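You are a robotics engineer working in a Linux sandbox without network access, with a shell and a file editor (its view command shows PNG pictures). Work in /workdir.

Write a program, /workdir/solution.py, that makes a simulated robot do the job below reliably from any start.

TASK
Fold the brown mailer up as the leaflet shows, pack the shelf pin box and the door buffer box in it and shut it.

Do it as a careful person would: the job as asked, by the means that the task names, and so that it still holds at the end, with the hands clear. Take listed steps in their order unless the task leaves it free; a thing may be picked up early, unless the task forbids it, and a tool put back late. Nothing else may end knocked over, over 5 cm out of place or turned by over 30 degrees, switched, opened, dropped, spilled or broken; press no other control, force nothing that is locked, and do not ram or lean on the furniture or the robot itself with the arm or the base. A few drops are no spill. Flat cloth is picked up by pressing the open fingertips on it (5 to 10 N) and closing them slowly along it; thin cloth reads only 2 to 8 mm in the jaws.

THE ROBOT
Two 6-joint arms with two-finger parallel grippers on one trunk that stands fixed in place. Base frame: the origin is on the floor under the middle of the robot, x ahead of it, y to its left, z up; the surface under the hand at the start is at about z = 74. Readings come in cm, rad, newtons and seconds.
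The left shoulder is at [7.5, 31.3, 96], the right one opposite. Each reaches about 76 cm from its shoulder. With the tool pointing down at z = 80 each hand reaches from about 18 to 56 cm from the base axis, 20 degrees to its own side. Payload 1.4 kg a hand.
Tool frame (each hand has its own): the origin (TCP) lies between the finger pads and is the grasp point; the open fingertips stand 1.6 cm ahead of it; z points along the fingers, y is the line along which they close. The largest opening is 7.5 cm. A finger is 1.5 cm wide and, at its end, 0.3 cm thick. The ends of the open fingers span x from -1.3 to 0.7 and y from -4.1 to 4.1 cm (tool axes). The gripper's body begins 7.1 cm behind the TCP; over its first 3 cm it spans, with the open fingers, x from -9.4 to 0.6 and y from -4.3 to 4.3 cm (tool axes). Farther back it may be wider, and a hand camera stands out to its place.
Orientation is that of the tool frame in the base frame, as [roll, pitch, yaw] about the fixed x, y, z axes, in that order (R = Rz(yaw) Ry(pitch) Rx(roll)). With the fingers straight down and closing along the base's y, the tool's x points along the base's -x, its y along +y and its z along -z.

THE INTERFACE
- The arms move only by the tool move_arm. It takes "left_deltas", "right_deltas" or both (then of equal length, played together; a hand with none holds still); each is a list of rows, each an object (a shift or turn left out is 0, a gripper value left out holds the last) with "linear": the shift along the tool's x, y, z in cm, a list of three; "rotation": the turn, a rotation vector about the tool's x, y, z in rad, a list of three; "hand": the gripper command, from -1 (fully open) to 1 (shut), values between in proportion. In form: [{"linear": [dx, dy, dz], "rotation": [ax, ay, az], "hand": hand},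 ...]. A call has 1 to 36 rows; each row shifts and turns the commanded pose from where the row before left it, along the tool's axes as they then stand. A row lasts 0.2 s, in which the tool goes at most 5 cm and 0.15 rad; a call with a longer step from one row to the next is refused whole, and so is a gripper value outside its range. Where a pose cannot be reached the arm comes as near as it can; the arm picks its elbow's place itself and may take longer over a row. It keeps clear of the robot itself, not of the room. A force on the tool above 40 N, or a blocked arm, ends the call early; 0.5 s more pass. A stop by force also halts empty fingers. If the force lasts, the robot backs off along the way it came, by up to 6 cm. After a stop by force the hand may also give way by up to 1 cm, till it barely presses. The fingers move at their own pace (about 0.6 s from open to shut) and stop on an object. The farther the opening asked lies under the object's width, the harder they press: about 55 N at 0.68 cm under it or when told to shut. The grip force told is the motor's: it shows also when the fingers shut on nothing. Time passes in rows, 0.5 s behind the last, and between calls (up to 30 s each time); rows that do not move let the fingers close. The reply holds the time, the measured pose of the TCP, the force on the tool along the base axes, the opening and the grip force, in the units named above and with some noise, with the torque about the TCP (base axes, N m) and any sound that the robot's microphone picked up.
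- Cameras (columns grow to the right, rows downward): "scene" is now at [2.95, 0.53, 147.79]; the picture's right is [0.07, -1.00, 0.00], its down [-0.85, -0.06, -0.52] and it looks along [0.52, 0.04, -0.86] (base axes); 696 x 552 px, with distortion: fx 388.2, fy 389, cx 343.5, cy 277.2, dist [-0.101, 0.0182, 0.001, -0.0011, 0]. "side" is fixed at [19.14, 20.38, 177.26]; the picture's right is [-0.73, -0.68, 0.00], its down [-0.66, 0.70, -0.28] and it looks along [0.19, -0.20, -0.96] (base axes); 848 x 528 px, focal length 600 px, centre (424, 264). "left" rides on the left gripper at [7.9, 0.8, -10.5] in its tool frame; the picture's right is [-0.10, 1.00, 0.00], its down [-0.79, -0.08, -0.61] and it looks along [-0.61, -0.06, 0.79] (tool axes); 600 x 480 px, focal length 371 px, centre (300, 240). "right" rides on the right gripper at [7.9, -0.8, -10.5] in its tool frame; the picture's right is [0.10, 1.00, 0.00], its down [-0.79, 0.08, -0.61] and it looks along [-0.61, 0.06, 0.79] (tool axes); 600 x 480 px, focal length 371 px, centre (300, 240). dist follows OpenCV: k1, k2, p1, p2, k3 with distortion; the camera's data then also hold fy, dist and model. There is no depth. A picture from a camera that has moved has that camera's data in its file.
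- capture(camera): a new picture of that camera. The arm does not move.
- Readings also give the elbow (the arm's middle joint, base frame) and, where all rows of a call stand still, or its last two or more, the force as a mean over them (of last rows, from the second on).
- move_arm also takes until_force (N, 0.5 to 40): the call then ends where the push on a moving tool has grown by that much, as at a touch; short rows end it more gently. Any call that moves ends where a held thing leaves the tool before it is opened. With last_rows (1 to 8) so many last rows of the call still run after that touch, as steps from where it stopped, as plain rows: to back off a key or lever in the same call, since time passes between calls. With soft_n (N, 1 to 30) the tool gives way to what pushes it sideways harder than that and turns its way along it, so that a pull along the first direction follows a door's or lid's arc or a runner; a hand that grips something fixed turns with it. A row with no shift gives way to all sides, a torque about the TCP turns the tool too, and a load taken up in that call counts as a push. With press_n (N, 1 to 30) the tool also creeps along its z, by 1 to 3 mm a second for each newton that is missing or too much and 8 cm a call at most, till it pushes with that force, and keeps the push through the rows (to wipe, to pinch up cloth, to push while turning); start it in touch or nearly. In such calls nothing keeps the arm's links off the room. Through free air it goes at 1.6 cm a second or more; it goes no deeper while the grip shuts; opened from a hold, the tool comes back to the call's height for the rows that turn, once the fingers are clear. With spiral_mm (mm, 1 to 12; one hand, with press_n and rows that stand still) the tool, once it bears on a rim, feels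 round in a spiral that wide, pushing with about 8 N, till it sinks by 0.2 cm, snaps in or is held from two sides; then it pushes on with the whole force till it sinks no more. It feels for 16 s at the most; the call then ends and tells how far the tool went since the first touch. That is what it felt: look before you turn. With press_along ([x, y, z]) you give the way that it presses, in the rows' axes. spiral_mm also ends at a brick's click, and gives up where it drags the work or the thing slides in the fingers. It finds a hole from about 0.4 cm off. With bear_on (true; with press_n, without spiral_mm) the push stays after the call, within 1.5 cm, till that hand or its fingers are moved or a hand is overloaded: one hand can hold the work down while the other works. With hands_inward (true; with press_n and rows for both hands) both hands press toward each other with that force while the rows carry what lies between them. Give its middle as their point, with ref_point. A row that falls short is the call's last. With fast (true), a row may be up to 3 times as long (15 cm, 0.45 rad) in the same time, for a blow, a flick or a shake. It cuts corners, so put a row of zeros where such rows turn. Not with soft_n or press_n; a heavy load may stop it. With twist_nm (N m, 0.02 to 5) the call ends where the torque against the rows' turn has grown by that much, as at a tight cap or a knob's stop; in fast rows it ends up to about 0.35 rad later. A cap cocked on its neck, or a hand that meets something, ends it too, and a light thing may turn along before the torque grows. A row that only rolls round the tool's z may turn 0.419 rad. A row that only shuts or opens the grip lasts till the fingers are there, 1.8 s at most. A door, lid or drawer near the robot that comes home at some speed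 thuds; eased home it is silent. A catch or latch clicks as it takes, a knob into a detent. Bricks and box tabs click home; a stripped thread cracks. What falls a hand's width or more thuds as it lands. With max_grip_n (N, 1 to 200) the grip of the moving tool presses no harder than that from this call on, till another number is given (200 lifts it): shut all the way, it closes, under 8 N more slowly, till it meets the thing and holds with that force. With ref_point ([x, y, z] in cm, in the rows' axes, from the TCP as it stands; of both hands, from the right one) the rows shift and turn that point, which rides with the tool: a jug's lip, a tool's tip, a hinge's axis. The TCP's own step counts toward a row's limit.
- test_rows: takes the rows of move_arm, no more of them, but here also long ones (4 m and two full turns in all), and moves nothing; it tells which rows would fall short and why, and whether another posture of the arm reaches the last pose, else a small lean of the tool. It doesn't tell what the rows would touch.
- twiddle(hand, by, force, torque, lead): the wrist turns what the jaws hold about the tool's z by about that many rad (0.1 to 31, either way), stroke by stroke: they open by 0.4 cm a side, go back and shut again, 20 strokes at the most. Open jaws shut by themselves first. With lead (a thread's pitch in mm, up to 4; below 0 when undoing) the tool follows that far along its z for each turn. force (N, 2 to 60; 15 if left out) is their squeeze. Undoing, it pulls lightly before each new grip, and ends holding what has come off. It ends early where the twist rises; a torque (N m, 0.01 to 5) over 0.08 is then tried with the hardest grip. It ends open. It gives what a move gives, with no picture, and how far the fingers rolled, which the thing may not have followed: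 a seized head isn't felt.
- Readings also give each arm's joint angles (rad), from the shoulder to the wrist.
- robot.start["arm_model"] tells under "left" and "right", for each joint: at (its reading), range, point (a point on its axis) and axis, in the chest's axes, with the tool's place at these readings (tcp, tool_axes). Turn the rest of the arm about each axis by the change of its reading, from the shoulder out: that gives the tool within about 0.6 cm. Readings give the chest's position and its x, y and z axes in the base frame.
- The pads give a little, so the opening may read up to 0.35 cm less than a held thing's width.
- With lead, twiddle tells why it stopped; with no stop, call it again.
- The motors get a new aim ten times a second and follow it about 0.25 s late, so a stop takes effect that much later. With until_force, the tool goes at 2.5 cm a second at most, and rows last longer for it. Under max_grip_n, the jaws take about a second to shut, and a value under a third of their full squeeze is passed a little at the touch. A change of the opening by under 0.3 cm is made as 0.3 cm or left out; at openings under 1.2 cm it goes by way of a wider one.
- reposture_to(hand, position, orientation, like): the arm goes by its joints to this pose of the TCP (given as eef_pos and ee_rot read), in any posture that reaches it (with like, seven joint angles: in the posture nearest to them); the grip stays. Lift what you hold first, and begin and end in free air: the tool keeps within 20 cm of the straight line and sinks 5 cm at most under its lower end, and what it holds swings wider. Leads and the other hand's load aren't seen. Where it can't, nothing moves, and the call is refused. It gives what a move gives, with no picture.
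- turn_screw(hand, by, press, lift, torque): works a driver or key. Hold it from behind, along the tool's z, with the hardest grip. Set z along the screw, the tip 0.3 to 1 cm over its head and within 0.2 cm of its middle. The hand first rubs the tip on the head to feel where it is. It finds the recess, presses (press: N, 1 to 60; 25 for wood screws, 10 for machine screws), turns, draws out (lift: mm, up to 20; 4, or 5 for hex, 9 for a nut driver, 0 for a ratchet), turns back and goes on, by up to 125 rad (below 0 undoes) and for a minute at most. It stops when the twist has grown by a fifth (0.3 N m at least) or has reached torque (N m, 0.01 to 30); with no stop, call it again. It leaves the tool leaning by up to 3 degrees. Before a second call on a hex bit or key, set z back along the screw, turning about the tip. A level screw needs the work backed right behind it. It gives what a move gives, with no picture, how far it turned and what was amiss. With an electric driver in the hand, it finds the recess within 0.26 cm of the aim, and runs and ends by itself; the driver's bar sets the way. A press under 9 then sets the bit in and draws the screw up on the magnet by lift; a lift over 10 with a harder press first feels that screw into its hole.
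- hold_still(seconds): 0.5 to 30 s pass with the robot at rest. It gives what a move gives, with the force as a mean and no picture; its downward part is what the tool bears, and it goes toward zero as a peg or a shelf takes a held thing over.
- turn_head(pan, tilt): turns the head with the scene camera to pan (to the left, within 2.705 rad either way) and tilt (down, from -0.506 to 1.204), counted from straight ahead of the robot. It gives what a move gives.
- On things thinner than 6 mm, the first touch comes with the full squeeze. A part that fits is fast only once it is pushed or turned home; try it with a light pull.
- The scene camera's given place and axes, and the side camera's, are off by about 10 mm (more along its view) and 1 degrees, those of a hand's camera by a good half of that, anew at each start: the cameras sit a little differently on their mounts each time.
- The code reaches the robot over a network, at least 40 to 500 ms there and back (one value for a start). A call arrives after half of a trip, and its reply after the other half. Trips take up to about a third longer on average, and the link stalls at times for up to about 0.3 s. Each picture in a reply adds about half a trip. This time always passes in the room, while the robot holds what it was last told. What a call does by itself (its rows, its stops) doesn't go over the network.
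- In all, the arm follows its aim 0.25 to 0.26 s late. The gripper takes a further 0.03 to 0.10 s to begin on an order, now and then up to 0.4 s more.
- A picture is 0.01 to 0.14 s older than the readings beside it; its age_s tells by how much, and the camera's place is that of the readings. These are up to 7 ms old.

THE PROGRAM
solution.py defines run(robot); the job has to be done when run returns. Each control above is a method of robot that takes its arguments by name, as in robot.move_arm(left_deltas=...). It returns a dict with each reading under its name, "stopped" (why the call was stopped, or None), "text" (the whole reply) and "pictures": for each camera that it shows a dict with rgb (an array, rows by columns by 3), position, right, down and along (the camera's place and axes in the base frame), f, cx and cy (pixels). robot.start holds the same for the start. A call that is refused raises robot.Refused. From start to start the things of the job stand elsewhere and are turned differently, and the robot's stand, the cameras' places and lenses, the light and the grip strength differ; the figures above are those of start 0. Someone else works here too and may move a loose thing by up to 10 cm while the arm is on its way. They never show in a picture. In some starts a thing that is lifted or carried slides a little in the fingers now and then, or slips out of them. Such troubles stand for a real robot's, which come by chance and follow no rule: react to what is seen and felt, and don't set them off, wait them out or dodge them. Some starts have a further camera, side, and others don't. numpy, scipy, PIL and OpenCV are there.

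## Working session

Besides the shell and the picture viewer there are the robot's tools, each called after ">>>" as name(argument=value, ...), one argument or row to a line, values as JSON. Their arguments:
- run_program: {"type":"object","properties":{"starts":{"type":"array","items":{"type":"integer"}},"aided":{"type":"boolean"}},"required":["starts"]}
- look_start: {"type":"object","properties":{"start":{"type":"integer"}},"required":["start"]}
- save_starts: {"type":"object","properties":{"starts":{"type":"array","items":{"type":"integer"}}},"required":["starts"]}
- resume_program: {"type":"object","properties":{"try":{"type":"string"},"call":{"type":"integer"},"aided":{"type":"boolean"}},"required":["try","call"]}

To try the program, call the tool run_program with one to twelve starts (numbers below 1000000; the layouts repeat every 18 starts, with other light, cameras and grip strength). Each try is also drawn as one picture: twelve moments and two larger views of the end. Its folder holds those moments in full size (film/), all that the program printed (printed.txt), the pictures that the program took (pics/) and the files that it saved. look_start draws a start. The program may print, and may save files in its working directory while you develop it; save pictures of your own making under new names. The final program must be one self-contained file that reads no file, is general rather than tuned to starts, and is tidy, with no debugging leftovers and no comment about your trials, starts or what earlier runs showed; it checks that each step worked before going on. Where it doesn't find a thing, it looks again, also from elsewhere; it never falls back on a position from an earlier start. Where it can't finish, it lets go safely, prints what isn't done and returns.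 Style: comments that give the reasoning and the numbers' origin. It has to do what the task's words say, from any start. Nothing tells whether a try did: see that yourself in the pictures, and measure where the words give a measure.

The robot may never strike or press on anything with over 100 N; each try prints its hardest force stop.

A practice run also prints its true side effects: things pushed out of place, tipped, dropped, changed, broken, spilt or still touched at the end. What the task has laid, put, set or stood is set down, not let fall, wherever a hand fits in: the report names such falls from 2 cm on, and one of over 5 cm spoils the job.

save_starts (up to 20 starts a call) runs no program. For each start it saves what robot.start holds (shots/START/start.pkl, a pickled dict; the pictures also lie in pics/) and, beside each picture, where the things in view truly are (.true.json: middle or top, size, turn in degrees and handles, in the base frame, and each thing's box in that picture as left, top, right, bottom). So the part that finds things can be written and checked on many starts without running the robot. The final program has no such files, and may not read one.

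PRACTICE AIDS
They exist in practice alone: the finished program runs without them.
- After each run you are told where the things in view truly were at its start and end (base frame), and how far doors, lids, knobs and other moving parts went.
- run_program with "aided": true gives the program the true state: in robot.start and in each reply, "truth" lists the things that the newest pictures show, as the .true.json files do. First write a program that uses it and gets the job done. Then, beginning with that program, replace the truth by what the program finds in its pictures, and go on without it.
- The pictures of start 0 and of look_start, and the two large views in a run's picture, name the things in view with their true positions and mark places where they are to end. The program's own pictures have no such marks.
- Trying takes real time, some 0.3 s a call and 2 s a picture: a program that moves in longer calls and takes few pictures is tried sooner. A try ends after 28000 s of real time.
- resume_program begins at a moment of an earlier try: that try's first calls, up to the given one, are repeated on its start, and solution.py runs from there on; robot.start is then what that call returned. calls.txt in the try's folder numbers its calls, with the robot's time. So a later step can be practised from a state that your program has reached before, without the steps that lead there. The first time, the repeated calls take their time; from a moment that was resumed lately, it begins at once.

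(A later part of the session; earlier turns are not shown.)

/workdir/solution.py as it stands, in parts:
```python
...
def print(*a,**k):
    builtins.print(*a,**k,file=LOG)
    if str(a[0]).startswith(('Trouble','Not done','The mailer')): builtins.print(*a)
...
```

```bash
cd /workdir && grep -H -B2 -A2 "forearm" runs/094_*/log.txt | cut -c9-260; echo; grep -B9 -A3 "^Trouble" runs/094_start632/log.txt | cut -c1-230; echo; grep -B6 -A2 "^Trouble" runs/094_start638/log.txt | cut -c1-230
```

```text
_start638/log.txt-#306 pinch<crease_wing l -13.4,12.4,12.7 e-0.1,-0.2,0.3 F-1,0,2 g5.50/0.0 | T 41.6 2.3 -88 f90 b89 l-43 E90,90,90,90 L90,90,90 R90,90,89 W0,19
_start638/log.txt-#307 shut<shut_on_card l -13.0,11.8,13.3 e0.3,-0.8,0.9 F2,-5,2 g0.25/24.6 | T 41.6 2.2 -89 f90 b89 l-48 E90,90,90,90 L90,90,90 R90,90,89 W27,19
_start638/log.txt:   TEXT 308 the right forearm leant on something, up to 4 N
_start638/log.txt-#310 crease_wing<f l -11.7,3.1,14.5 e-0.3,-0.3,-0.3 F2,2,-4 g0.25/24.2 | T 41.7 2.2 -89 f91 b89 l-2 E90,90,90,90 L90,90,90 R90,90,89 W62,19
_start638/log.txt-#311 let_go<crease_wing l -11.8,3.3,14.7 e-0.4,-0.2,-0.1 F2,1,-0 g3.55/0.2 | T 41.7 2.2 -89 f90 b89 l-2 E90,90,90,90 L90,90,90 R90,90,89 W58,19

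_start717/log.txt-#305 pinch<crease_wing l -13.1,11.9,13.2 e0.2,-0.3,0.5 F-1,-3,1 g5.50/0.0 | T 41.4 1.1 -89 f90 b89 l-41 E90,90,90,90 L90,90,89 R90,90,89 W0,19
_start717/log.txt-#306 shut<shut_on_card l -12.7,11.5,13.7 e0.6,-0.6,1.0 F1,-6,1 g0.25/24.3 | T 41.5 1.1 -89 f90 b89 l-44 E90,90,90,90 L90,90,89 R90,90,89 W28,19
_start717/log.txt:   TEXT 307 the right forearm leant on something, up to 4 N
_start717/log.txt-#309 crease_wing<f l -11.6,3.0,14.4 e-0.3,-0.5,-0.4 F0,-1,-4 g0.23/23.6 | T 41.7 1.1 -90 f91 b89 E90,90,90,90 L90,90,89 R90,90,89 W63,19
_start717/log.txt-#310 let_go<crease_wing l -11.6,3.0,14.6 e-0.2,-0.4,-0.2 F0,0,-2 g3.54/0.0 | T 41.7 1.1 -90 f90 b89 E90,90,90,90 L90,90,89 R90,90,89 W59,19

#201 raise_side<curl_side l -11.3,2.8,3.1 e-0.1,-0.0,-0.2 F1,1,3 g0.20/59.0 | T 43.3 -0.2 -93 f86 b89 l-39 E94,87,90,90 L6,-0,0 W0,19 tilt6
#202 raise_side<curl_side r 26.3,0.1,7.9 e0.0,-0.4,0.2 F0,1,1 g0.00/45.2 | T 43.2 -0.2 -93 f86 b89 l-39 E94,87,90,90 L6,-0,0 W0,19 tilt6
#203 raise_side<curl_side r 22.8,0.1,0.8 e0.1,-0.4,0.1 F1,3,-3 g0.00/45.4 | T 43.2 -0.2 -93 f86 b89 l-39 E94,87,90,90 L6,-0,0 W0,19 tilt6
#204 raise_side<curl_side l -10.6,2.8,3.2 e0.1,-0.0,-0.1 F-2,-3,12 g0.22/59.0 r 21.6,0.0,2.6 e-0.3,-0.5,0.4 F4,2,-2 g0.00/45.2 | T 43.2 -0.2 -93 f86 b89 l-39 E94,88,90,90 R10,8,8 W0,19
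#205 raise_side<curl_side r 13.8,0.4,11.0 e-0.5,-0.1,0.4 F3,-4,-1 g5.53/0.0 | T 43.2 -0.2 -94 f86 b89 l-39 E94,88,90,90 R81,10,7 W0,19
#206 curl_side<fold_side r 8.9,0.4,4.0 e-0.6,-0.1,0.9 F-0,-0,6 g2.98/1.5 | T 43.0 0.0 -95 f88 b89 l-39 E94,90,92,90 R90,99,44 W0,19
#207 snap_tabs<fold_side r 9.3,0.2,4.0 e-0.7,-0.3,0.4 F-0,1,0 g1.52/48.5 | T 43.0 0.1 -95 f88 b89 l-39 E94,90,90,90 R89,84,83 W0,19
   TEXT 208 stopped in row 20 (left hand): the force on the tool passed its limit at 40 N (the readings are from after the stop); the commanded pose is now the measured one
#208 snap_tabs<fold_side r 10.3,0.3,3.9 e-0.0,-0.0,-0.0 F-2,2,2 g0.85/59.4 | T 43.1 -0.5 -94 f88 b88 l-39 E94,88,90,90 R90,70,110 W0,19
Trouble while trying to fold the right side over and click it home: stopped in row 20 (left hand): the force on the tool passed its limit at 40 N (the readings are from after the stop); the commanded pose is now the measured one
#209 let_go<retreat l -10.7,2.5,2.9 e-0.3,-0.4,-0.3 F1,1,1 g2.70/0.0 | T 43.0 -0.5 -94 f88 b88 l-39 E94,87,90,90 R90,70,110 W0,19
#210 let_go<retreat l -10.7,-1.8,6.9 e-0.0,-0.3,-0.4 F2,3,-2 g2.70/0.1 | T 43.0 -0.5 -94 f87 b88 l-39 E94,87,90,90 R90,70,110 W0,19
#211 retreat l -10.8,-1.9,11.8 e-0.1,-0.4,-0.5 F-1,1,-3 g2.70/0.1 | T 43.0 -0.5 -94 f87 b88 l-39 E94,87,90,90 R90,70,110 W0,19

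#313 crease_wing<f l -18.0,7.0,14.8 e-0.4,-0.0,0.3 F3,-4,1 g6.85/0.1 | T 41.7 2.2 -89 f90 b90 E90,90,90,90 L90,90,90 R90,90,89 W58,19
#314 crease_wing<f l -9.5,6.7,14.4 e-0.6,0.1,-0.1 F-2,5,-2 g6.55/0.1 | T 41.7 2.2 -89 f90 b90 l-2 E90,90,90,90 L90,90,90 R90,90,89 W97,19
#315 crease_wing<f l -7.7,6.0,14.2 e-1.1,0.2,-0.3 F-3,-4,-0 g2.44/1.1 | T 42.0 2.1 -90 f90 b90 E90,90,90,90 L90,90,90 R90,90,89 W133,19
   TEXT 316 stopped in row 5 (left hand): the held thing left the tool; the commanded pose is now the measured one
#317 recover<play r 6.4,-6.6,4.0 e-0.1,0.1,-0.0 F1,-1,10 g0.25/57.0 | T 41.9 2.1 -90 f90 b90 l2 E90,90,90,90 L90,90,90 R90,90,89 W164,19
#317 crease_wing<f l -7.4,6.6,14.3 e0.0,-0.0,-0.0 F-1,-1,0 g0.92/2.0 | T 41.9 2.1 -90 f90 b90 l2 E90,90,90,90 L90,90,90 R90,90,89 W164,19
Trouble while trying to fold in the lid's left wing: stopped in row 5 (left hand): the held thing left the tool; the commanded pose is now the measured one
#318 let_go<retreat l -7.5,6.5,14.3 e-0.1,-0.1,-0.1 F-2,3,-1 g3.44/0.2 | T 41.9 2.1 -90 f90 b90 l-4 E90,90,90,90 L90,90,90 R90,90,89 W128,19
#319 let_go<retreat l -12.6,6.6,17.4 e-0.1,0.1,-0.2 F-0,1,-2 g3.42/0.1 | T 41.9 2.1 -90 f90 b90 l-3 E90,90,90,90 L90,90,90 R90,90,89 W92,19
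```

```bash
cd /workdir && cp -r src old/src94 && cat src/*.py > solution.py && python3 -m py_compile solution.py && wc solution.py && md5sum solution.py && grep -nE "open\(|pickle|truth|TRUTH|print\(|imwrite|import " solution.py; python3 - <<'X'
import random
random.seed(20270104)
out={}
while len(out)<18:
    n=random.randrange(40000,1000000)
    out.setdefault(n%18,n)
v=list(out.values()); print(v[:12],[x%18 for x in v[:12]]); print(v[12:],[x%18 for x in v[12:]])
X
```

```text
 1854 11750 89577 solution.py
9724b0e8747ea11cec4aee73aaf4c1b0  solution.py
14:from contextlib import suppress
15:from functools import partial
16:from itertools import product
18:import cv2
19:import numpy as np
20:from scipy.spatial.transform import Rotation
1845:                print(f"Trouble while trying to {what}: {trouble}")
1854:    print("Not done: " + "; ".join(undone) if undone else "The mailer is folded, packed and shut.")
[768876, 117964, 624385, 533111, 254265, 852443, 414139, 116319, 647238, 801454, 450101, 846378] [6, 10, 1, 5, 15, 17, 13, 3, 12, 4, 11, 0]
[467667, 788474, 975004, 286658, 114710, 865861] [9, 2, 16, 8, 14, 7]
```

>>> run_program(
  starts=[768876,117964,624385,533111,254265,852443,414139,116319,647238,801454,450101,846378],
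)

```text
start 768876: the program ran to its end; ended at 1520 s after 526 calls; force stops 0; side effects: none; picture: runs/095_start768876/film.png
truly, at the start (base frame, cm): brown mailer middle [43.3, -4.9, 74.1], turned 108.0 degrees; shelf pin box middle [27.4, 28.9, 74.9], turned 1.0 degrees; brown mailer inside top [42.9, -5.0, 74.3], turned 108.0 degrees; door buffer box middle [62.9, -28.6, 74.9], turned -90.0 degrees; brown mailer right back ear middle [29.9, 4.9, 74.1], turned to 0.0 degrees (shut 90.0, open 0.0); brown mailer right lid wing middle [20.9, 0.5, 74.1], turned to 0.0 degrees (shut 90.0, open 0.0); brown mailer right inner wall middle [36.8, 15.0, 74.1], turned to 0.0 degrees (shut 90.0, open 0.0); brown mailer right wall top middle [37.9, 11.7, 74.1], turned to 0.0 degrees (shut 90.0, open 0.0); brown mailer right outer wall middle [39.0, 8.4, 74.1], turned to 0.0 degrees (shut 90.0, open 0.0); brown mailer back wall middle [34.0, -7.9, 74.1], turned to -0.0 degrees (shut 90.0, open 0.0); brown mailer lid middle [24.8, -10.9, 74.1], turned to 0.0 degrees (shut 90.0, open 0.0); brown mailer right front ear middle [48.3, 10.9, 74.1], turned to -0.0 degrees (shut 90.0, open 0.0); brown mailer tuck flap middle [16.0, -13.8, 74.1], turned to -0.0 degrees (shut 90.0, open 0.0); brown mailer left lid wing middle [28.4, -22.4, 74.1], turned to 0.0 degrees (shut 90.0, open 0.0); brown mailer left back ear middle [38.3, -20.7, 74.1], turned to 0.0 degrees (shut 90.0, open 0.0); brown mailer front wall middle [52.6, -1.8, 74.1], turned to 0.0 degrees (shut 90.0, open 0.0)
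truly, at the end (base frame, cm): brown mailer middle [41.3, -1.1, 74.1], turned -89.0 degrees; shelf pin box middle [41.9, 2.9, 75.2], turned 0.0 degrees; brown mailer inside top [41.7, -1.1, 74.3], turned -89.0 degrees; door buffer box middle [41.6, -5.6, 75.2], turned 1.0 degrees; brown mailer left wall top middle [41.0, 9.4, 80.5], turned to 89.9 degrees (shut 90.0, open 0.0); brown mailer left front ear middle [37.4, 9.3, 77.2], turned to 89.6 degrees (shut 90.0, open 0.0); brown mailer right wall top middle [41.5, -11.6, 80.5], turned to 89.4 degrees (shut 90.0, open 0.0)
truly, parts that move: brown mailer right back ear turns from 90 (shut) to 0 (open) degrees: 0 at the start, -9.7 to 149.3 on the way, 89.6 at the end; brown mailer right lid wing turns from 90 (shut) to 0 (open) degrees: 0 at the start, 0 to 164.5 on the way, 91 at the end; brown mailer right inner wall turns from 90 (shut) to 0 (open) degrees: 0 at the start, 0 to 111.8 on the way, 90 at the end; brown mailer right wall top turns from 90 (shut) to 0 (open) degrees: 0 at the start, -0.1 to 98.8 on the way, 89.4 at the end; brown mailer right outer wall turns from 90 (shut) to 0 (open) degrees: 0 at the start, 0 to 90.4 on the way, 89.6 at the end; brown mailer back wall turns from 90 (shut) to 0 (open) degrees: -0 at the start, -0.1 to 139.5 on the way, 91.1 at the end; brown mailer lid turns from 90 (shut) to 0 (open) degrees: 0 at the start, -75.3 to 90.9 on the way, 90.9 at the end; brown mailer right front ear turns from 90 (shut) to 0 (open) degrees: -0 at the start, -22.7 to 153.9 on the way, 89.6 at the end
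Trouble while trying to move the two small boxes out of the way: the shelf pin box doesn't follow the fingertip
Trouble while trying to move the two small boxes out of the way: the shelf pin box doesn't follow the fingertip
Trouble while trying to fold up the back wall: a hand fell short
The mailer is folded, packed and shut.

start 117964: the program ran to its end; ended at 1031 s after 381 calls; force stops 0; side effects: none; picture: runs/095_start117964/film.png
truly, at the start (base frame, cm): brown mailer middle [42.7, 14.4, 74.1], turned -114.0 degrees; shelf pin box middle [60.9, 42.1, 74.9], turned 161.0 degrees; brown mailer inside top [43.1, 14.3, 74.3], turned -114.0 degrees; door buffer box middle [36.4, -20.1, 74.9], turned 111.0 degrees; brown mailer right inner wall middle [34.2, -4.7, 74.1], turned to 0.0 degrees (shut 90.0, open 0.0); brown mailer right wall top middle [35.6, -1.5, 74.1], turned to 0.0 degrees (shut 90.0, open 0.0); brown mailer right front ear middle [28.4, 6.1, 74.1], turned to -0.0 degrees (shut 90.0, open 0.0); brown mailer right outer wall middle [37.0, 1.6, 74.1], turned to 0.0 degrees (shut 90.0, open 0.0); brown mailer right back ear middle [46.1, -1.8, 74.1], turned to 0.0 degrees (shut 90.0, open 0.0); brown mailer front wall middle [33.8, 18.4, 74.1], turned to 0.0 degrees (shut 90.0, open 0.0); brown mailer back wall middle [51.7, 10.4, 74.1], turned to -0.0 degrees (shut 90.0, open 0.0); brown mailer right lid wing middle [55.7, -4.6, 74.1], turned to 0.0 degrees (shut 90.0, open 0.0); brown mailer left front ear middle [39.4, 30.7, 74.1], turned to -0.0 degrees (shut 90.0, open 0.0); brown mailer lid middle [60.5, 6.5, 74.1], turned to -0.0 degrees (shut 90.0, open 0.0); brown mailer left inner wall middle [51.2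, 33.5, 74.1], turned to 0.0 degrees (shut 90.0, open 0.0); brown mailer left outer wall middle [48.4, 27.2, 74.1], turned to 0.0 degrees (shut 90.0, open 0.0)
truly, at the end (base frame, cm): brown mailer middle [41.6, 0.7, 74.1], turned -84.0 degrees; shelf pin box middle [41.6, 4.6, 75.2], turned -174.0 degrees; door buffer box middle [42.4, -3.6, 75.2], turned -174.0 degrees; brown mailer left wall top middle [40.6, 11.1, 80.4], turned to 92.4 degrees (shut 90.0, open 0.0); brown mailer left front ear middle [36.9, 10.8, 77.2], turned to 89.6 degrees (shut 90.0, open 0.0)
truly, parts that move: brown mailer right inner wall turns from 90 (shut) to 0 (open) degrees: 0 at the start, 0 to 109.2 on the way, 89.4 at the end; brown mailer right wall top turns from 90 (shut) to 0 (open) degrees: 0 at the start, -0.1 to 98.9 on the way, 89.9 at the end; brown mailer right front ear turns from 90 (shut) to 0 (open) degrees: -0 at the start, -21.9 to 148.3 on the way, 89.6 at the end; brown mailer right outer wall turns from 90 (shut) to 0 (open) degrees: 0 at the start, 0 to 90.4 on the way, 89.6 at the end; brown mailer right back ear turns from 90 (shut) to 0 (open) degrees: 0 at the start, -16.6 to 151.4 on the way, 89.6 at the end; brown mailer front wall turns from 90 (shut) to 0 (open) degrees: 0 at the start, 0 to 144.2 on the way, 89.3 at the end; brown mailer back wall turns from 90 (shut) to 0 (open) degrees: -0 at the start, -0 to 142.3 on the way, 91.1 at the end; brown mailer right lid wing turns from 90 (shut) to 0 (open) degrees: 0 at the start, 0 to 164 on the way, 90.4 at the end
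The mailer is folded, packed and shut.

start 624385: the program ran to its end; ended at 1046 s after 374 calls; force stops 0; side effects: none; picture: runs/095_start624385/film.png
truly, at the start (base frame, cm): brown mailer middle [28.6, 3.6, 74.1], turned -65.0 degrees; shelf pin box middle [39.4, 36.8, 74.9], turned -160.0 degrees; brown mailer inside top [28.9, 3.8, 74.3], turned -65.0 degrees; door buffer box middle [43.1, -24.3, 74.9], turned 171.0 degrees; brown mailer right front ear middle [25.6, -12.7, 74.1], turned to -0.0 degrees (shut 90.0, open 0.0); brown mailer front wall middle [19.7, -0.6, 74.1], turned to 0.0 degrees (shut 90.0, open 0.0); brown mailer right outer wall middle [34.5, -9.0, 74.1], turned to 0.0 degrees (shut 90.0, open 0.0); brown mailer right wall top middle [36.0, -12.2, 74.1], turned to 0.0 degrees (shut 90.0, open 0.0); brown mailer right inner wall middle [37.5, -15.3, 74.1], turned to 0.0 degrees (shut 90.0, open 0.0); brown mailer left back ear middle [31.5, 19.9, 74.1], turned to 0.0 degrees (shut 90.0, open 0.0); brown mailer left outer wall middle [22.6, 16.3, 74.1], turned to 0.0 degrees (shut 90.0, open 0.0); brown mailer right back ear middle [43.1, -4.4, 74.1], turned to 0.0 degrees (shut 90.0, open 0.0); brown mailer left wall top middle [21.1, 19.4, 74.1], turned to 0.0 degrees (shut 90.0, open 0.0); brown mailer back wall middle [37.4, 7.8, 74.1], turned to -0.0 degrees (shut 90.0, open 0.0); brown mailer left inner wall middle [19.6, 22.5, 74.1], turned to 0.0 degrees (shut 90.0, open 0.0); brown mailer left lid wing middle [41.1, 22.9, 74.1], turned to 0.0 degrees (shut 90.0, open 0.0)
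truly, at the end (base frame, cm): brown mailer middle [40.3, -0.3, 74.1], turned -85.0 degrees; shelf pin box middle [40.1, 3.4, 75.2], turned -177.0 degrees; door buffer box middle [41.3, -4.2, 75.2], turned -176.0 degrees; brown mailer right wall top middle [41.2, -10.8, 80.4], turned to 91.6 degrees (shut 90.0, open 0.0); brown mailer left wall top middle [39.5, 10.2, 80.4], turned to 92.2 degrees (shut 90.0, open 0.0)
truly, parts that move: brown mailer right front ear turns from 90 (shut) to 0 (open) degrees: -0 at the start, -23.9 to 157.2 on the way, 89.6 at the end; brown mailer front wall turns from 90 (shut) to 0 (open) degrees: 0 at the start, 0 to 145 on the way, 89.4 at the end; brown mailer right outer wall turns from 90 (shut) to 0 (open) degrees: 0 at the start, 0 to 90.4 on the way, 89.6 at the end; brown mailer right wall top turns from 90 (shut) to 0 (open) degrees: 0 at the start, -0.1 to 99 on the way, 91.6 at the end; brown mailer right inner wall turns from 90 (shut) to 0 (open) degrees: 0 at the start, 0 to 106.1 on the way, 87.7 at the end; brown mailer left back ear turns from 90 (shut) to 0 (open) degrees: 0 at the start, -20.9 to 156 on the way, 89.6 at the end; brown mailer left outer wall turns from 90 (shut) to 0 (open) degrees: 0 at the start, 0 to 90.4 on the way, 89.6 at the end; brown mailer right back ear turns from 90 (shut) to 0 (open) degrees: 0 at the start, -20.9 to 152.7 on the way, 89.6 at the end
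The mailer is folded, packed and shut.

start 533111: the program ran to its end; ended at 1061 s after 357 calls; force stops 0; side effects: none; picture: runs/095_start533111/film.png
truly, at the start (base frame, cm): brown mailer middle [35.8, 5.3, 74.1], turned -87.0 degrees; shelf pin box middle [39.7, 41.1, 74.9], turned -25.0 degrees; brown mailer inside top [36.2, 5.3, 74.3], turned -87.0 degrees; door buffer box middle [41.5, -30.8, 74.9], turned -19.0 degrees; brown mailer left wall top middle [35.0, 22.7, 74.1], turned to 0.0 degrees (shut 90.0, open 0.0); brown mailer left inner wall middle [34.8, 26.2, 74.1], turned to 0.0 degrees (shut 90.0, open 0.0); brown mailer left outer wall middle [35.1, 19.3, 74.1], turned to 0.0 degrees (shut 90.0, open 0.0); brown mailer right front ear middle [26.7, -8.6, 74.1], turned to -0.0 degrees (shut 90.0, open 0.0); brown mailer right wall top middle [36.6, -12.2, 74.1], turned to 0.0 degrees (shut 90.0, open 0.0); brown mailer right outer wall middle [36.4, -8.7, 74.1], turned to 0.0 degrees (shut 90.0, open 0.0); brown mailer right inner wall middle [36.7, -15.6, 74.1], turned to 0.0 degrees (shut 90.0, open 0.0); brown mailer left front ear middle [25.5, 18.3, 74.1], turned to -0.0 degrees (shut 90.0, open 0.0); brown mailer left back ear middle [44.8, 19.2, 74.1], turned to 0.0 degrees (shut 90.0, open 0.0); brown mailer right back ear middle [46.0, -7.8, 74.1], turned to 0.0 degrees (shut 90.0, open 0.0); brown mailer front wall middle [26.0, 4.8, 74.1], turned to 0.0 degrees (shut 90.0, open 0.0); brown mailer back wall middle [45.6, 5.7, 74.1], turned to -0.0 degrees (shut 90.0, open 0.0)
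truly, at the end (base frame, cm): brown mailer middle [41.4, 2.3, 74.1], turned -88.0 degrees; shelf pin box middle [41.8, 6.6, 75.2], turned 1.0 degrees; brown mailer inside top [41.8, 2.4, 74.3], turned -88.0 degrees; door buffer box middle [42.1, -1.8, 75.2], turned 1.0 degrees; brown mailer left wall top middle [41.1, 12.9, 80.5], turned to 89.7 degrees (shut 90.0, open 0.0); brown mailer left front ear middle [37.4, 12.8, 77.2], turned to 89.6 degrees (shut 90.0, open 0.0)
truly, parts that move: brown mailer left wall top turns from 90 (shut) to 0 (open) degrees: 0 at the start, -0.1 to 98.2 on the way, 89.7 at the end; brown mailer left inner wall turns from 90 (shut) to 0 (open) degrees: 0 at the start, 0 to 109.4 on the way, 89.6 at the end; brown mailer left outer wall turns from 90 (shut) to 0 (open) degrees: 0 at the start, 0 to 90.4 on the way, 89.6 at the end; brown mailer right front ear turns from 90 (shut) to 0 (open) degrees: -0 at the start, -22.8 to 151.6 on the way, 89.6 at the end; brown mailer right wall top turns from 90 (shut) to 0 (open) degrees: 0 at the start, -0.1 to 99.2 on the way, 90.2 at the end; brown mailer right outer wall turns from 90 (shut) to 0 (open) degrees: 0 at the start, 0 to 90.4 on the way, 89.6 at the end; brown mailer right inner wall turns from 90 (shut) to 0 (open) degrees: 0 at the start, 0 to 102.5 on the way, 89.2 at the end; brown mailer left front ear turns from 90 (shut) to 0 (open) degrees: -0 at the start, -22.8 to 155.6 on the way, 89.6 at the end
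The mailer is folded, packed and shut.

start 254265: the program ran to its end; ended at 1013 s after 382 calls; force stops 0; side effects: none; picture: runs/095_start254265/film.png
truly, at the start (base frame, cm): brown mailer middle [25.6, -3.6, 74.1], turned -101.0 degrees; shelf pin box middle [40.7, 26.9, 74.9], turned 158.0 degrees; brown mailer inside top [26.0, -3.7, 74.3], turned -101.0 degrees; door buffer box middle [54.3, -32.7, 74.9], turned 11.0 degrees; brown mailer left wall top middle [29.0, 13.6, 74.1], turned to 0.0 degrees (shut 90.0, open 0.0); brown mailer left outer wall middle [28.3, 10.1, 74.1], turned to 0.0 degrees (shut 90.0, open 0.0); brown mailer left inner wall middle [29.6, 16.9, 74.1], turned to 0.0 degrees (shut 90.0, open 0.0); brown mailer left back ear middle [37.7, 7.8, 74.1], turned to 0.0 degrees (shut 90.0, open 0.0); brown mailer left front ear middle [18.7, 11.5, 74.1], turned to -0.0 degrees (shut 90.0, open 0.0); brown mailer back wall middle [35.2, -5.5, 74.1], turned to -0.0 degrees (shut 90.0, open 0.0); brown mailer left lid wing middle [47.2, 4.5, 74.1], turned to 0.0 degrees (shut 90.0, open 0.0); brown mailer front wall middle [16.0, -1.7, 74.1], turned to 0.0 degrees (shut 90.0, open 0.0); brown mailer lid middle [44.7, -7.3, 74.1], turned to -0.0 degrees (shut 90.0, open 0.0); brown mailer right inner wall middle [21.6, -24.1, 74.1], turned to 0.0 degrees (shut 90.0, open 0.0); brown mailer right outer wall middle [22.9, -17.3, 74.1], turned to 0.0 degrees (shut 90.0, open 0.0); brown mailer right back ear middle [32.5, -18.7, 74.1], turned to 0.0 degrees (shut 90.0, open 0.0)
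truly, at the end (base frame, cm): brown mailer middle [42.3, 1.3, 74.1], turned -83.0 degrees; shelf pin box middle [42.4, 5.1, 75.2], turned -174.0 degrees; brown mailer inside top [42.7, 1.4, 74.3], turned -83.0 degrees; door buffer box middle [43.1, -3.1, 75.2], turned 6.0 degrees; brown mailer left wall top middle [41.1, 11.8, 80.4], turned to 94.1 degrees (shut 90.0, open 0.0); brown mailer left front ear middle [37.5, 11.4, 77.2], turned to 89.6 degrees (shut 90.0, open 0.0)
truly, parts that move: brown mailer left wall top turns from 90 (shut) to 0 (open) degrees: 0 at the start, -0.1 to 98.9 on the way, 94.1 at the end; brown mailer left outer wall turns from 90 (shut) to 0 (open) degrees: 0 at the start, 0 to 90.4 on the way, 89.6 at the end; brown mailer left inner wall turns from 90 (shut) to 0 (open) degrees: 0 at the start, 0 to 103.8 on the way, 85.2 at the end; brown mailer left back ear turns from 90 (shut) to 0 (open) degrees: 0 at the start, -14.9 to 157 on the way, 89.6 at the end; brown mailer left front ear turns from 90 (shut) to 0 (open) degrees: -0 at the start, -27.9 to 158.9 on the way, 89.6 at the end; brown mailer back wall turns from 90 (shut) to 0 (open) degrees: -0 at the start, -0 to 142 on the way, 91.1 at the end; brown mailer left lid wing turns from 90 (shut) to 0 (open) degrees: 0 at the start, 0 to 168 on the way, 92.7 at the end; brown mailer front wall turns from 90 (shut) to 0 (open) degrees: 0 at the start, 0 to 146.7 on the way, 89.3 at the end
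The mailer is folded, packed and shut.

start 852443: the program ran to its end; ended at 1014 s after 381 calls; force stops 0; side effects: none; picture: runs/095_start852443/film.png
truly, at the start (base frame, cm): brown mailer middle [31.5, -2.2, 74.1], turned -59.0 degrees; shelf pin box middle [46.4, 26.7, 74.9], turned -2.0 degrees; brown mailer inside top [31.8, -2.0, 74.3], turned -59.0 degrees; door buffer box middle [64.1, -38.9, 74.9], turned -102.0 degrees; brown mailer right outer wall middle [38.6, -14.2, 74.1], turned to 0.0 degrees (shut 90.0, open 0.0); brown mailer right wall top middle [40.4, -17.2, 74.1], turned to 0.0 degrees (shut 90.0, open 0.0); brown mailer right front ear middle [30.0, -18.7, 74.1], turned to -0.0 degrees (shut 90.0, open 0.0); brown mailer right inner wall middle [42.1, -20.2, 74.1], turned to 0.0 degrees (shut 90.0, open 0.0); brown mailer left outer wall middle [24.3, 9.9, 74.1], turned to 0.0 degrees (shut 90.0, open 0.0); brown mailer left wall top middle [22.5, 12.9, 74.1], turned to 0.0 degrees (shut 90.0, open 0.0); brown mailer right back ear middle [46.6, -8.9, 74.1], turned to 0.0 degrees (shut 90.0, open 0.0); brown mailer left back ear middle [32.9, 14.3, 74.1], turned to 0.0 degrees (shut 90.0, open 0.0); brown mailer left inner wall middle [20.8, 15.8, 74.1], turned to 0.0 degrees (shut 90.0, open 0.0); brown mailer left front ear middle [16.3, 4.5, 74.1], turned to -0.0 degrees (shut 90.0, open 0.0); brown mailer front wall middle [23.0, -7.2, 74.1], turned to 0.0 degrees (shut 90.0, open 0.0); brown mailer back wall middle [39.9, 2.8, 74.1], turned to -0.0 degrees (shut 90.0, open 0.0)
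truly, at the end (base frame, cm): brown mailer middle [42.4, 0.4, 74.1], turned -89.0 degrees; shelf pin box middle [42.7, 3.8, 75.2], turned 0.0 degrees; door buffer box middle [42.8, -4.0, 75.2], turned 1.0 degrees; brown mailer left wall top middle [42.3, 10.9, 80.4], turned to 93.5 degrees (shut 90.0, open 0.0); brown mailer left front ear middle [38.6, 10.8, 77.2], turned to 89.6 degrees (shut 90.0, open 0.0)
truly, parts that move: brown mailer right outer wall turns from 90 (shut) to 0 (open) degrees: 0 at the start, 0 to 90.4 on the way, 89.6 at the end; brown mailer right wall top turns from 90 (shut) to 0 (open) degrees: 0 at the start, -0.1 to 99.4 on the way, 89.1 at the end; brown mailer right front ear turns from 90 (shut) to 0 (open) degrees: -0 at the start, -21.8 to 151.2 on the way, 89.6 at the end; brown mailer right inner wall turns from 90 (shut) to 0 (open) degrees: 0 at the start, 0 to 109.2 on the way, 90.2 at the end; brown mailer left outer wall turns from 90 (shut) to 0 (open) degrees: 0 at the start, 0 to 90.4 on the way, 89.6 at the end; brown mailer left wall top turns from 90 (shut) to 0 (open) degrees: 0 at the start, -0.1 to 98.9 on the way, 93.5 at the end; brown mailer right back ear turns from 90 (shut) to 0 (open) degrees: 0 at the start, -8.2 to 147.8 on the way, 89.6 at the end; brown mailer left back ear turns from 90 (shut) to 0 (open) degrees: 0 at the start, -8.2 to 159.1 on the way, 89.6 at the end
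The mailer is folded, packed and shut.

start 414139: the program ran to its end; ended at 968 s after 356 calls; force stops 0; side effects: none; picture: runs/095_start414139/film.png
truly, at the start (base frame, cm): brown mailer middle [24.9, 1.6, 74.1], turned -78.0 degrees; shelf pin box middle [59.4, 39.4, 74.9], turned 70.0 degrees; brown mailer inside top [25.3, 1.7, 74.3], turned -78.0 degrees; door buffer box middle [47.2, -44.2, 74.9], turned 169.0 degrees; brown mailer right inner wall middle [29.2, -18.8, 74.1], turned to 0.0 degrees (shut 90.0, open 0.0); brown mailer right wall top middle [28.5, -15.5, 74.1], turned to 0.0 degrees (shut 90.0, open 0.0); brown mailer right back ear middle [37.1, -9.6, 74.1], turned to 0.0 degrees (shut 90.0, open 0.0); brown mailer right outer wall middle [27.8, -12.1, 74.1], turned to 0.0 degrees (shut 90.0, open 0.0); brown mailer right lid wing middle [46.5, -6.2, 74.1], turned to 0.0 degrees (shut 90.0, open 0.0); brown mailer right front ear middle [18.2, -13.5, 74.1], turned to -0.0 degrees (shut 90.0, open 0.0); brown mailer back wall middle [34.5, 3.6, 74.1], turned to -0.0 degrees (shut 90.0, open 0.0); brown mailer lid middle [43.9, 5.6, 74.1], turned to -0.0 degrees (shut 90.0, open 0.0); brown mailer front wall middle [15.3, -0.4, 74.1], turned to 0.0 degrees (shut 90.0, open 0.0); brown mailer left inner wall middle [20.6, 22.1, 74.1], turned to 0.0 degrees (shut 90.0, open 0.0); brown mailer tuck flap middle [53.0, 7.5, 74.1], turned to -0.0 degrees (shut 90.0, open 0.0); brown mailer left wall top middle [21.3, 18.8, 74.1], turned to 0.0 degrees (shut 90.0, open 0.0)
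truly, at the end (base frame, cm): brown mailer middle [40.0, 1.7, 74.1], turned -87.0 degrees; shelf pin box middle [39.8, 5.8, 75.2], turned 3.0 degrees; brown mailer inside top [40.4, 1.7, 74.3], turned -87.0 degrees; door buffer box middle [40.4, -2.6, 75.2], turned -176.0 degrees; brown mailer left wall top middle [39.4, 12.2, 80.4], turned to 91.9 degrees (shut 90.0, open 0.0); brown mailer left outer wall middle [39.3, 12.5, 77.3], turned to 89.6 degrees (shut 90.0, open 0.0)
truly, parts that move: brown mailer right inner wall turns from 90 (shut) to 0 (open) degrees: 0 at the start, 0 to 109.9 on the way, 89.3 at the end; brown mailer right wall top turns from 90 (shut) to 0 (open) degrees: 0 at the start, -0.1 to 97.5 on the way, 90.1 at the end; brown mailer right back ear turns from 90 (shut) to 0 (open) degrees: 0 at the start, -14.1 to 149.7 on the way, 89.6 at the end; brown mailer right outer wall turns from 90 (shut) to 0 (open) degrees: 0 at the start, 0 to 90.4 on the way, 89.6 at the end; brown mailer right lid wing turns from 90 (shut) to 0 (open) degrees: 0 at the start, 0 to 166.1 on the way, 92.1 at the end; brown mailer right front ear turns from 90 (shut) to 0 (open) degrees: -0 at the start, -22.7 to 154.2 on the way, 89.6 at the end; brown mailer back wall turns from 90 (shut) to 0 (open) degrees: -0 at the start, -0 to 141.6 on the way, 91.1 at the end; brown mailer lid turns from 90 (shut) to 0 (open) degrees: -0 at the start, -76.6 to 91 on the way, 91 at the end
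The mailer is folded, packed and shut.

start 116319: the program ran to its end; ended at 1143 s after 380 calls; force stops 0; side effects: none; picture: runs/095_start116319/film.png
truly, at the start (base frame, cm): brown mailer middle [44.6, 13.1, 74.1], turned -78.0 degrees; shelf pin box middle [53.0, 47.7, 74.9], turned 116.0 degrees; brown mailer inside top [44.9, 13.2, 74.3], turned -78.0 degrees; door buffer box middle [44.9, -29.7, 74.9], turned -117.0 degrees; brown mailer left inner wall middle [40.2, 33.6, 74.1], turned to 0.0 degrees (shut 90.0, open 0.0); brown mailer left wall top middle [40.9, 30.2, 74.1], turned to 0.0 degrees (shut 90.0, open 0.0); brown mailer left front ear middle [32.3, 24.3, 74.1], turned to -0.0 degrees (shut 90.0, open 0.0); brown mailer left outer wall middle [41.6, 26.8, 74.1], turned to 0.0 degrees (shut 90.0, open 0.0); brown mailer left back ear middle [51.2, 28.3, 74.1], turned to 0.0 degrees (shut 90.0, open 0.0)
truly, at the end (base frame, cm): brown mailer middle [42.3, 0.9, 74.1], turned -88.0 degrees; shelf pin box middle [42.8, 4.9, 75.2], turned -179.0 degrees; brown mailer inside top [42.7, 0.9, 74.3], turned -88.0 degrees; door buffer box middle [42.8, -3.0, 75.2], turned -178.0 degrees; brown mailer left wall top middle [41.9, 11.4, 80.4], turned to 91.4 degrees (shut 90.0, open 0.0); brown mailer left front ear middle [38.2, 11.3, 77.2], turned to 89.6 degrees (shut 90.0, open 0.0)
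truly, parts that move: brown mailer left inner wall turns from 90 (shut) to 0 (open) degrees: 0 at the start, 0 to 105.2 on the way, 87.9 at the end; brown mailer left wall top turns from 90 (shut) to 0 (open) degrees: 0 at the start, -0.1 to 99.1 on the way, 91.4 at the end; brown mailer left front ear turns from 90 (shut) to 0 (open) degrees: -0 at the start, -19.7 to 158 on the way, 89.6 at the end; brown mailer left outer wall turns from 90 (shut) to 0 (open) degrees: 0 at the start, 0 to 90.4 on the way, 89.6 at the end; brown mailer left back ear turns from 90 (shut) to 0 (open) degrees: 0 at the start, -11.2 to 158.5 on the way, 89.6 at the end; brown mailer front wall turns from 90 (shut) to 0 (open) degrees: 0 at the start, 0 to 143.4 on the way, 89.2 at the end; brown mailer back wall turns from 90 (shut) to 0 (open) degrees: -0 at the start, -0 to 140.3 on the way, 91.1 at the end; brown mailer right front ear turns from 90 (shut) to 0 (open) degrees: -0 at the start, -19.7 to 152.4 on the way, 89.6 at the end
The mailer is folded, packed and shut.

start 647238: the program ran to its end; ended at 991 s after 373 calls; force stops 0; side effects: none; picture: runs/095_start647238/film.png
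truly, at the start (base frame, cm): brown mailer middle [35.7, -10.3, 74.1], turned -105.0 degrees; shelf pin box middle [51.7, 14.7, 74.9], turned 178.0 degrees; brown mailer inside top [36.1, -10.4, 74.3], turned -105.0 degrees; door buffer box middle [43.6, -47.1, 74.9], turned 145.0 degrees; brown mailer right inner wall middle [30.3, -30.5, 74.1], turned to 0.0 degrees (shut 90.0, open 0.0); brown mailer right wall top middle [31.2, -27.2, 74.1], turned to 0.0 degrees (shut 90.0, open 0.0); brown mailer left inner wall middle [41.1, 9.9, 74.1], turned to 0.0 degrees (shut 90.0, open 0.0); brown mailer right outer wall middle [32.1, -23.8, 74.1], turned to 0.0 degrees (shut 90.0, open 0.0); brown mailer right front ear middle [22.9, -20.8, 74.1], turned to -0.0 degrees (shut 90.0, open 0.0); brown mailer left front ear middle [29.8, 5.2, 74.1], turned to -0.0 degrees (shut 90.0, open 0.0); brown mailer left wall top middle [40.2, 6.6, 74.1], turned to 0.0 degrees (shut 90.0, open 0.0); brown mailer right back ear middle [41.6, -25.8, 74.1], turned to 0.0 degrees (shut 90.0, open 0.0); brown mailer left outer wall middle [39.3, 3.2, 74.1], turned to 0.0 degrees (shut 90.0, open 0.0)
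truly, at the end (base frame, cm): brown mailer middle [44.0, 0.9, 74.1], turned -87.0 degrees; shelf pin box middle [44.1, 4.5, 75.2], turned -178.0 degrees; brown mailer inside top [44.4, 0.9, 74.3], turned -87.0 degrees; door buffer box middle [44.4, -3.4, 75.2], turned -177.0 degrees
truly, parts that move: brown mailer right inner wall turns from 90 (shut) to 0 (open) degrees: 0 at the start, 0 to 109.9 on the way, 89.7 at the end; brown mailer right wall top turns from 90 (shut) to 0 (open) degrees: 0 at the start, -0.1 to 99 on the way, 89.7 at the end; brown mailer left inner wall turns from 90 (shut) to 0 (open) degrees: 0 at the start, 0 to 109 on the way, 87.3 at the end; brown mailer right outer wall turns from 90 (shut) to 0 (open) degrees: 0 at the start, 0 to 90.4 on the way, 89.6 at the end; brown mailer right front ear turns from 90 (shut) to 0 (open) degrees: -0 at the start, -21.3 to 150 on the way, 89.6 at the end; brown mailer left front ear turns from 90 (shut) to 0 (open) degrees: -0 at the start, -21.3 to 158.9 on the way, 89.6 at the end; brown mailer left wall top turns from 90 (shut) to 0 (open) degrees: 0 at the start, -0.1 to 99 on the way, 92 at the end; brown mailer right back ear turns from 90 (shut) to 0 (open) degrees: 0 at the start, -11.2 to 150.6 on the way, 89.6 at the end
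The mailer is folded, packed and shut.

start 801454: the program ran to its end; ended at 1037 s after 367 calls; force stops 0; side effects: none; picture: runs/095_start801454/film.png
truly, at the start (base frame, cm): brown mailer middle [30.3, -1.3, 74.1], turned -91.0 degrees; shelf pin box middle [39.7, 30.0, 74.9], turned -76.0 degrees; brown mailer inside top [30.7, -1.3, 74.3], turned -91.0 degrees; door buffer box middle [21.1, -36.4, 74.9], turned 23.0 degrees; brown mailer left outer wall middle [30.6, 12.7, 74.1], turned to 0.0 degrees (shut 90.0, open 0.0); brown mailer left wall top middle [30.7, 16.2, 74.1], turned to 0.0 degrees (shut 90.0, open 0.0); brown mailer left back ear middle [40.3, 12.0, 74.1], turned to 0.0 degrees (shut 90.0, open 0.0); brown mailer left inner wall middle [30.8, 19.6, 74.1], turned to 0.0 degrees (shut 90.0, open 0.0); brown mailer left front ear middle [20.9, 12.5, 74.1], turned to -0.0 degrees (shut 90.0, open 0.0); brown mailer back wall middle [40.1, -1.5, 74.1], turned to -0.0 degrees (shut 90.0, open 0.0); brown mailer right outer wall middle [29.9, -15.3, 74.1], turned to 0.0 degrees (shut 90.0, open 0.0); brown mailer front wall middle [20.5, -1.0, 74.1], turned to 0.0 degrees (shut 90.0, open 0.0); brown mailer right wall top middle [29.8, -18.8, 74.1], turned to 0.0 degrees (shut 90.0, open 0.0); brown mailer left lid wing middle [50.2, 10.3, 74.1], turned to 0.0 degrees (shut 90.0, open 0.0); brown mailer right inner wall middle [29.7, -22.2, 74.1], turned to 0.0 degrees (shut 90.0, open 0.0); brown mailer right back ear middle [39.6, -15.0, 74.1], turned to 0.0 degrees (shut 90.0, open 0.0)
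truly, at the end (base frame, cm): brown mailer middle [43.1, -0.4, 74.1], turned -89.0 degrees; shelf pin box middle [43.3, 3.7, 75.2], turned -180.0 degrees; door buffer box middle [43.3, -4.6, 75.2], turned 1.0 degrees
truly, parts that move: brown mailer left outer wall turns from 90 (shut) to 0 (open) degrees: 0 at the start, 0 to 90.4 on the way, 89.6 at the end; brown mailer left wall top turns from 90 (shut) to 0 (open) degrees: 0 at the start, -0.1 to 98.9 on the way, 89.8 at the end; brown mailer left back ear turns from 90 (shut) to 0 (open) degrees: 0 at the start, -19.1 to 159.8 on the way, 89.6 at the end; brown mailer left inner wall turns from 90 (shut) to 0 (open) degrees: 0 at the start, 0 to 109.1 on the way, 89.6 at the end; brown mailer left front ear turns from 90 (shut) to 0 (open) degrees: -0 at the start, -27.7 to 157.5 on the way, 89.6 at the end; brown mailer back wall turns from 90 (shut) to 0 (open) degrees: -0 at the start, -0 to 143.2 on the way, 91.1 at the end; brown mailer right outer wall turns from 90 (shut) to 0 (open) degrees: 0 at the start, 0 to 90.4 on the way, 89.6 at the end; brown mailer front wall turns from 90 (shut) to 0 (open) degrees: 0 at the start, 0 to 146.3 on the way, 89.3 at the end
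The mailer is folded, packed and shut.

start 450101: the program ran to its end; ended at 1034 s after 376 calls; force stops 0; side effects: none; picture: runs/095_start450101/film.png
truly, at the start (base frame, cm): brown mailer middle [33.2, -1.3, 74.1], turned -87.0 degrees; shelf pin box middle [29.4, 31.2, 74.9], turned 13.0 degrees; brown mailer inside top [33.6, -1.2, 74.3], turned -87.0 degrees; door buffer box middle [28.2, -37.7, 74.9], turned 40.0 degrees; brown mailer right wall top middle [34.3, -18.7, 74.1], turned to 0.0 degrees (shut 90.0, open 0.0); brown mailer right outer wall middle [34.1, -15.2, 74.1], turned to 0.0 degrees (shut 90.0, open 0.0); brown mailer right inner wall middle [34.5, -22.1, 74.1], turned to 0.0 degrees (shut 90.0, open 0.0); brown mailer right back ear middle [43.7, -14.1, 74.1], turned to 0.0 degrees (shut 90.0, open 0.0); brown mailer right front ear middle [24.4, -15.3, 74.1], turned to -0.0 degrees (shut 90.0, open 0.0); brown mailer left front ear middle [22.8, 11.6, 74.1], turned to -0.0 degrees (shut 90.0, open 0.0); brown mailer left outer wall middle [32.4, 12.7, 74.1], turned to 0.0 degrees (shut 90.0, open 0.0); brown mailer front wall middle [23.5, -1.8, 74.1], turned to 0.0 degrees (shut 90.0, open 0.0); brown mailer left wall top middle [32.2, 16.2, 74.1], turned to 0.0 degrees (shut 90.0, open 0.0); brown mailer back wall middle [43.0, -0.7, 74.1], turned to -0.0 degrees (shut 90.0, open 0.0); brown mailer right lid wing middle [53.5, -12.1, 74.1], turned to 0.0 degrees (shut 90.0, open 0.0); brown mailer left inner wall middle [32.0, 19.6, 74.1], turned to 0.0 degrees (shut 90.0, open 0.0)
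truly, at the end (base frame, cm): brown mailer middle [42.7, 0.7, 74.1], turned -82.0 degrees; shelf pin box middle [42.6, 4.8, 75.2], turned 7.0 degrees; brown mailer inside top [43.1, 0.8, 74.3], turned -82.0 degrees; door buffer box middle [43.3, -3.4, 75.2], turned 8.0 degrees; brown mailer left wall top middle [41.2, 11.1, 80.5], turned to 90.4 degrees (shut 90.0, open 0.0)
truly, parts that move: brown mailer right wall top turns from 90 (shut) to 0 (open) degrees: 0 at the start, -0.1 to 98.6 on the way, 90.4 at the end; brown mailer right outer wall turns from 90 (shut) to 0 (open) degrees: 0 at the start, 0 to 90.4 on the way, 89.6 at the end; brown mailer right inner wall turns from 90 (shut) to 0 (open) degrees: 0 at the start, 0 to 109 on the way, 89 at the end; brown mailer right back ear turns from 90 (shut) to 0 (open) degrees: 0 at the start, -12.5 to 151.3 on the way, 89.6 at the end; brown mailer right front ear turns from 90 (shut) to 0 (open) degrees: -0 at the start, -24.5 to 151.1 on the way, 89.6 at the end; brown mailer left front ear turns from 90 (shut) to 0 (open) degrees: -0 at the start, -24.5 to 157.5 on the way, 89.6 at the end; brown mailer left outer wall turns from 90 (shut) to 0 (open) degrees: 0 at the start, 0 to 90.4 on the way, 89.6 at the end; brown mailer front wall turns from 90 (shut) to 0 (open) degrees: 0 at the start, 0 to 145.2 on the way, 89.3 at the end
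The mailer is folded, packed and shut.

start 846378: the program ran to its end; ended at 1110 s after 372 calls; force stops 0; side effects: none; picture: runs/095_start846378/film.png
truly, at the start (base frame, cm): brown mailer middle [31.7, 6.2, 74.1], turned -125.0 degrees; shelf pin box middle [38.4, 38.9, 74.9], turned 140.0 degrees; brown mailer inside top [32.0, 6.0, 74.3], turned -125.0 degrees; door buffer box middle [43.2, -28.3, 74.9], turned 30.0 degrees; brown mailer left front ear middle [31.5, 22.8, 74.1], turned to -0.0 degrees (shut 90.0, open 0.0); brown mailer right outer wall middle [23.7, -5.3, 74.1], turned to 0.0 degrees (shut 90.0, open 0.0); brown mailer right wall top middle [21.7, -8.2, 74.1], turned to 0.0 degrees (shut 90.0, open 0.0); brown mailer left outer wall middle [39.7, 17.7, 74.1], turned to 0.0 degrees (shut 90.0, open 0.0); brown mailer right back ear middle [31.9, -10.4, 74.1], turned to 0.0 degrees (shut 90.0, open 0.0); brown mailer left wall top middle [41.7, 20.5, 74.1], turned to 0.0 degrees (shut 90.0, open 0.0); brown mailer right inner wall middle [19.7, -11.0, 74.1], turned to 0.0 degrees (shut 90.0, open 0.0); brown mailer left inner wall middle [43.6, 23.3, 74.1], turned to 0.0 degrees (shut 90.0, open 0.0); brown mailer right front ear middle [16.0, 0.6, 74.1], turned to -0.0 degrees (shut 90.0, open 0.0); brown mailer front wall middle [23.7, 11.8, 74.1], turned to 0.0 degrees (shut 90.0, open 0.0); brown mailer back wall middle [39.7, 0.6, 74.1], turned to -0.0 degrees (shut 90.0, open 0.0); brown mailer left back ear middle [47.3, 11.7, 74.1], turned to 0.0 degrees (shut 90.0, open 0.0)
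truly, at the end (base frame, cm): brown mailer middle [43.4, -2.0, 74.1], turned -90.0 degrees; shelf pin box middle [43.9, 2.1, 75.2], turned 179.0 degrees; door buffer box middle [43.9, -6.6, 75.2], turned 1.0 degrees
truly, parts that move: brown mailer left front ear turns from 90 (shut) to 0 (open) degrees: -0 at the start, -24.5 to 157.7 on the way, 89.6 at the end; brown mailer right outer wall turns from 90 (shut) to 0 (open) degrees: 0 at the start, 0 to 90.4 on the way, 89.6 at the end; brown mailer right wall top turns from 90 (shut) to 0 (open) degrees: 0 at the start, -0.1 to 98 on the way, 90.1 at the end; brown mailer left outer wall turns from 90 (shut) to 0 (open) degrees: 0 at the start, 0 to 90.4 on the way, 89.6 at the end; brown mailer right back ear turns from 90 (shut) to 0 (open) degrees: 0 at the start, -11 to 152.3 on the way, 89.6 at the end; brown mailer left wall top turns from 90 (shut) to 0 (open) degrees: 0 at the start, -0.1 to 98.9 on the way, 90.4 at the end; brown mailer right inner wall turns from 90 (shut) to 0 (open) degrees: 0 at the start, 0 to 107.3 on the way, 89.3 at the end; brown mailer left inner wall turns from 90 (shut) to 0 (open) degrees: 0 at the start, 0 to 105.9 on the way, 88.9 at the end
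The mailer is folded, packed and shut.
```

```bash
cd /workdir && cp solution.py old/solution_run95.py && cat mont.py && ls runs/095_start768876 runs/095_start768876/film && ls runs/095_start768876/pics | grep png | head -70 | tr '\n' ' '; head -c 600 runs/095_start768876/calls.txt
```

```text
import cv2,sys,numpy as np
def mont(files,out,cols=3,w=None):
    ims=[cv2.imread(f) if isinstance(f,str) else f for f in files]
    if w: ims=[cv2.resize(i,(w,int(i.shape[0]*w/i.shape[1])),interpolation=cv2.INTER_AREA) for i in ims]
    H=max(i.shape[0] for i in ims);W=max(i.shape[1] for i in ims)
    rows=(len(ims)+cols-1)//cols
    M=np.zeros((rows*H,cols*W,3),np.uint8)
    for k,i in enumerate(ims):
        M[k//cols*H:k//cols*H+i.shape[0],k%cols*W:k%cols*W+i.shape[1]]=i
    cv2.imwrite(out,M)
if __name__=='__main__':
    mont(sys.argv[4:],sys.argv[1],int(sys.argv[2]),int(sys.argv[3]))
runs/095_start768876:
calls.txt
film
film.png
pics
printed.txt
solution.py

runs/095_start768876/film:
00_0s.png
01_127s.png
02_262s.png
03_419s.png
04_668s.png
05_817s.png
06_968s.png
07_1124s.png
08_1188s.png
09_1359s.png
10_1452s.png
11_1520s.png
000_left.png 000_right.png 000_scene.png 000_side.png 004_scene.png 006_left.png 009_left.png 012_left.png 014_left.png 018_right.png 021_right.png 024_right.png 026_right.png 029_scene.png 032_scene.png 033_scene.png 034_scene.png 035_scene.png 037_left.png 049_scene.png 051_left.png 063_scene.png 065_left.png 076_scene.png 078_left.png 092_scene.png 093_scene.png 094_scene.png 096_left.png 106_scene.png 108_left.png 118_scene.png 120_left.png 129_scene.png 131_left.png 144_scene.png 145_scene.png 146_scene.png 148_left.png 157_scene.png 159_left.png 168_scene.png 169_scene.png 171_right.png 180_scene.png 181_scene.png 191_scene.png 192_scene.png 200_scene.png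 208_scene.png 226_scene.png 227_scene.png 235_scene.png 243_scene.png 282_scene.png 283_scene.png 291_scene.png 309_right.png 311_scene.png 330_scene.png 333_right.png 335_scene.png 354_scene.png 357_left.png 359_scene.png 370_right.png 372_scene.png 399_scene.png 427_scene.png 438_scene.png 1 4.0 s move_arm
2 5.4 s turn_head
3 5.8 s capture
4 9.9 s move_arm
5 10.2 s capture
6 14.3 s move_arm
7 14.7 s capture
8 20.4 s move_arm
9 20.7 s capture
10 25.0 s move_arm
11 25.3 s capture
12 29.4 s move_arm
13 32.6 s move_arm
14 33.0 s capture
15 37.3 s move_arm
16 37.6 s capture
17 43.7 s move_arm
18 44.0 s capture
19 48.3 s move_arm
20 48.7 s capture
21 52.6 s move_arm
22 52.9 s capture
23 54.5 s turn_head
24 56.9 s move_arm
25 57.2 s capture
26 57.9 s capture
27 58.5 s capture
28 59.1 s capture
29 62.0 s move_arm
30 62.4 s capture
31 64.2 s move_arm
32 66.5 s move_arm
33 74.6 s move_arm
```

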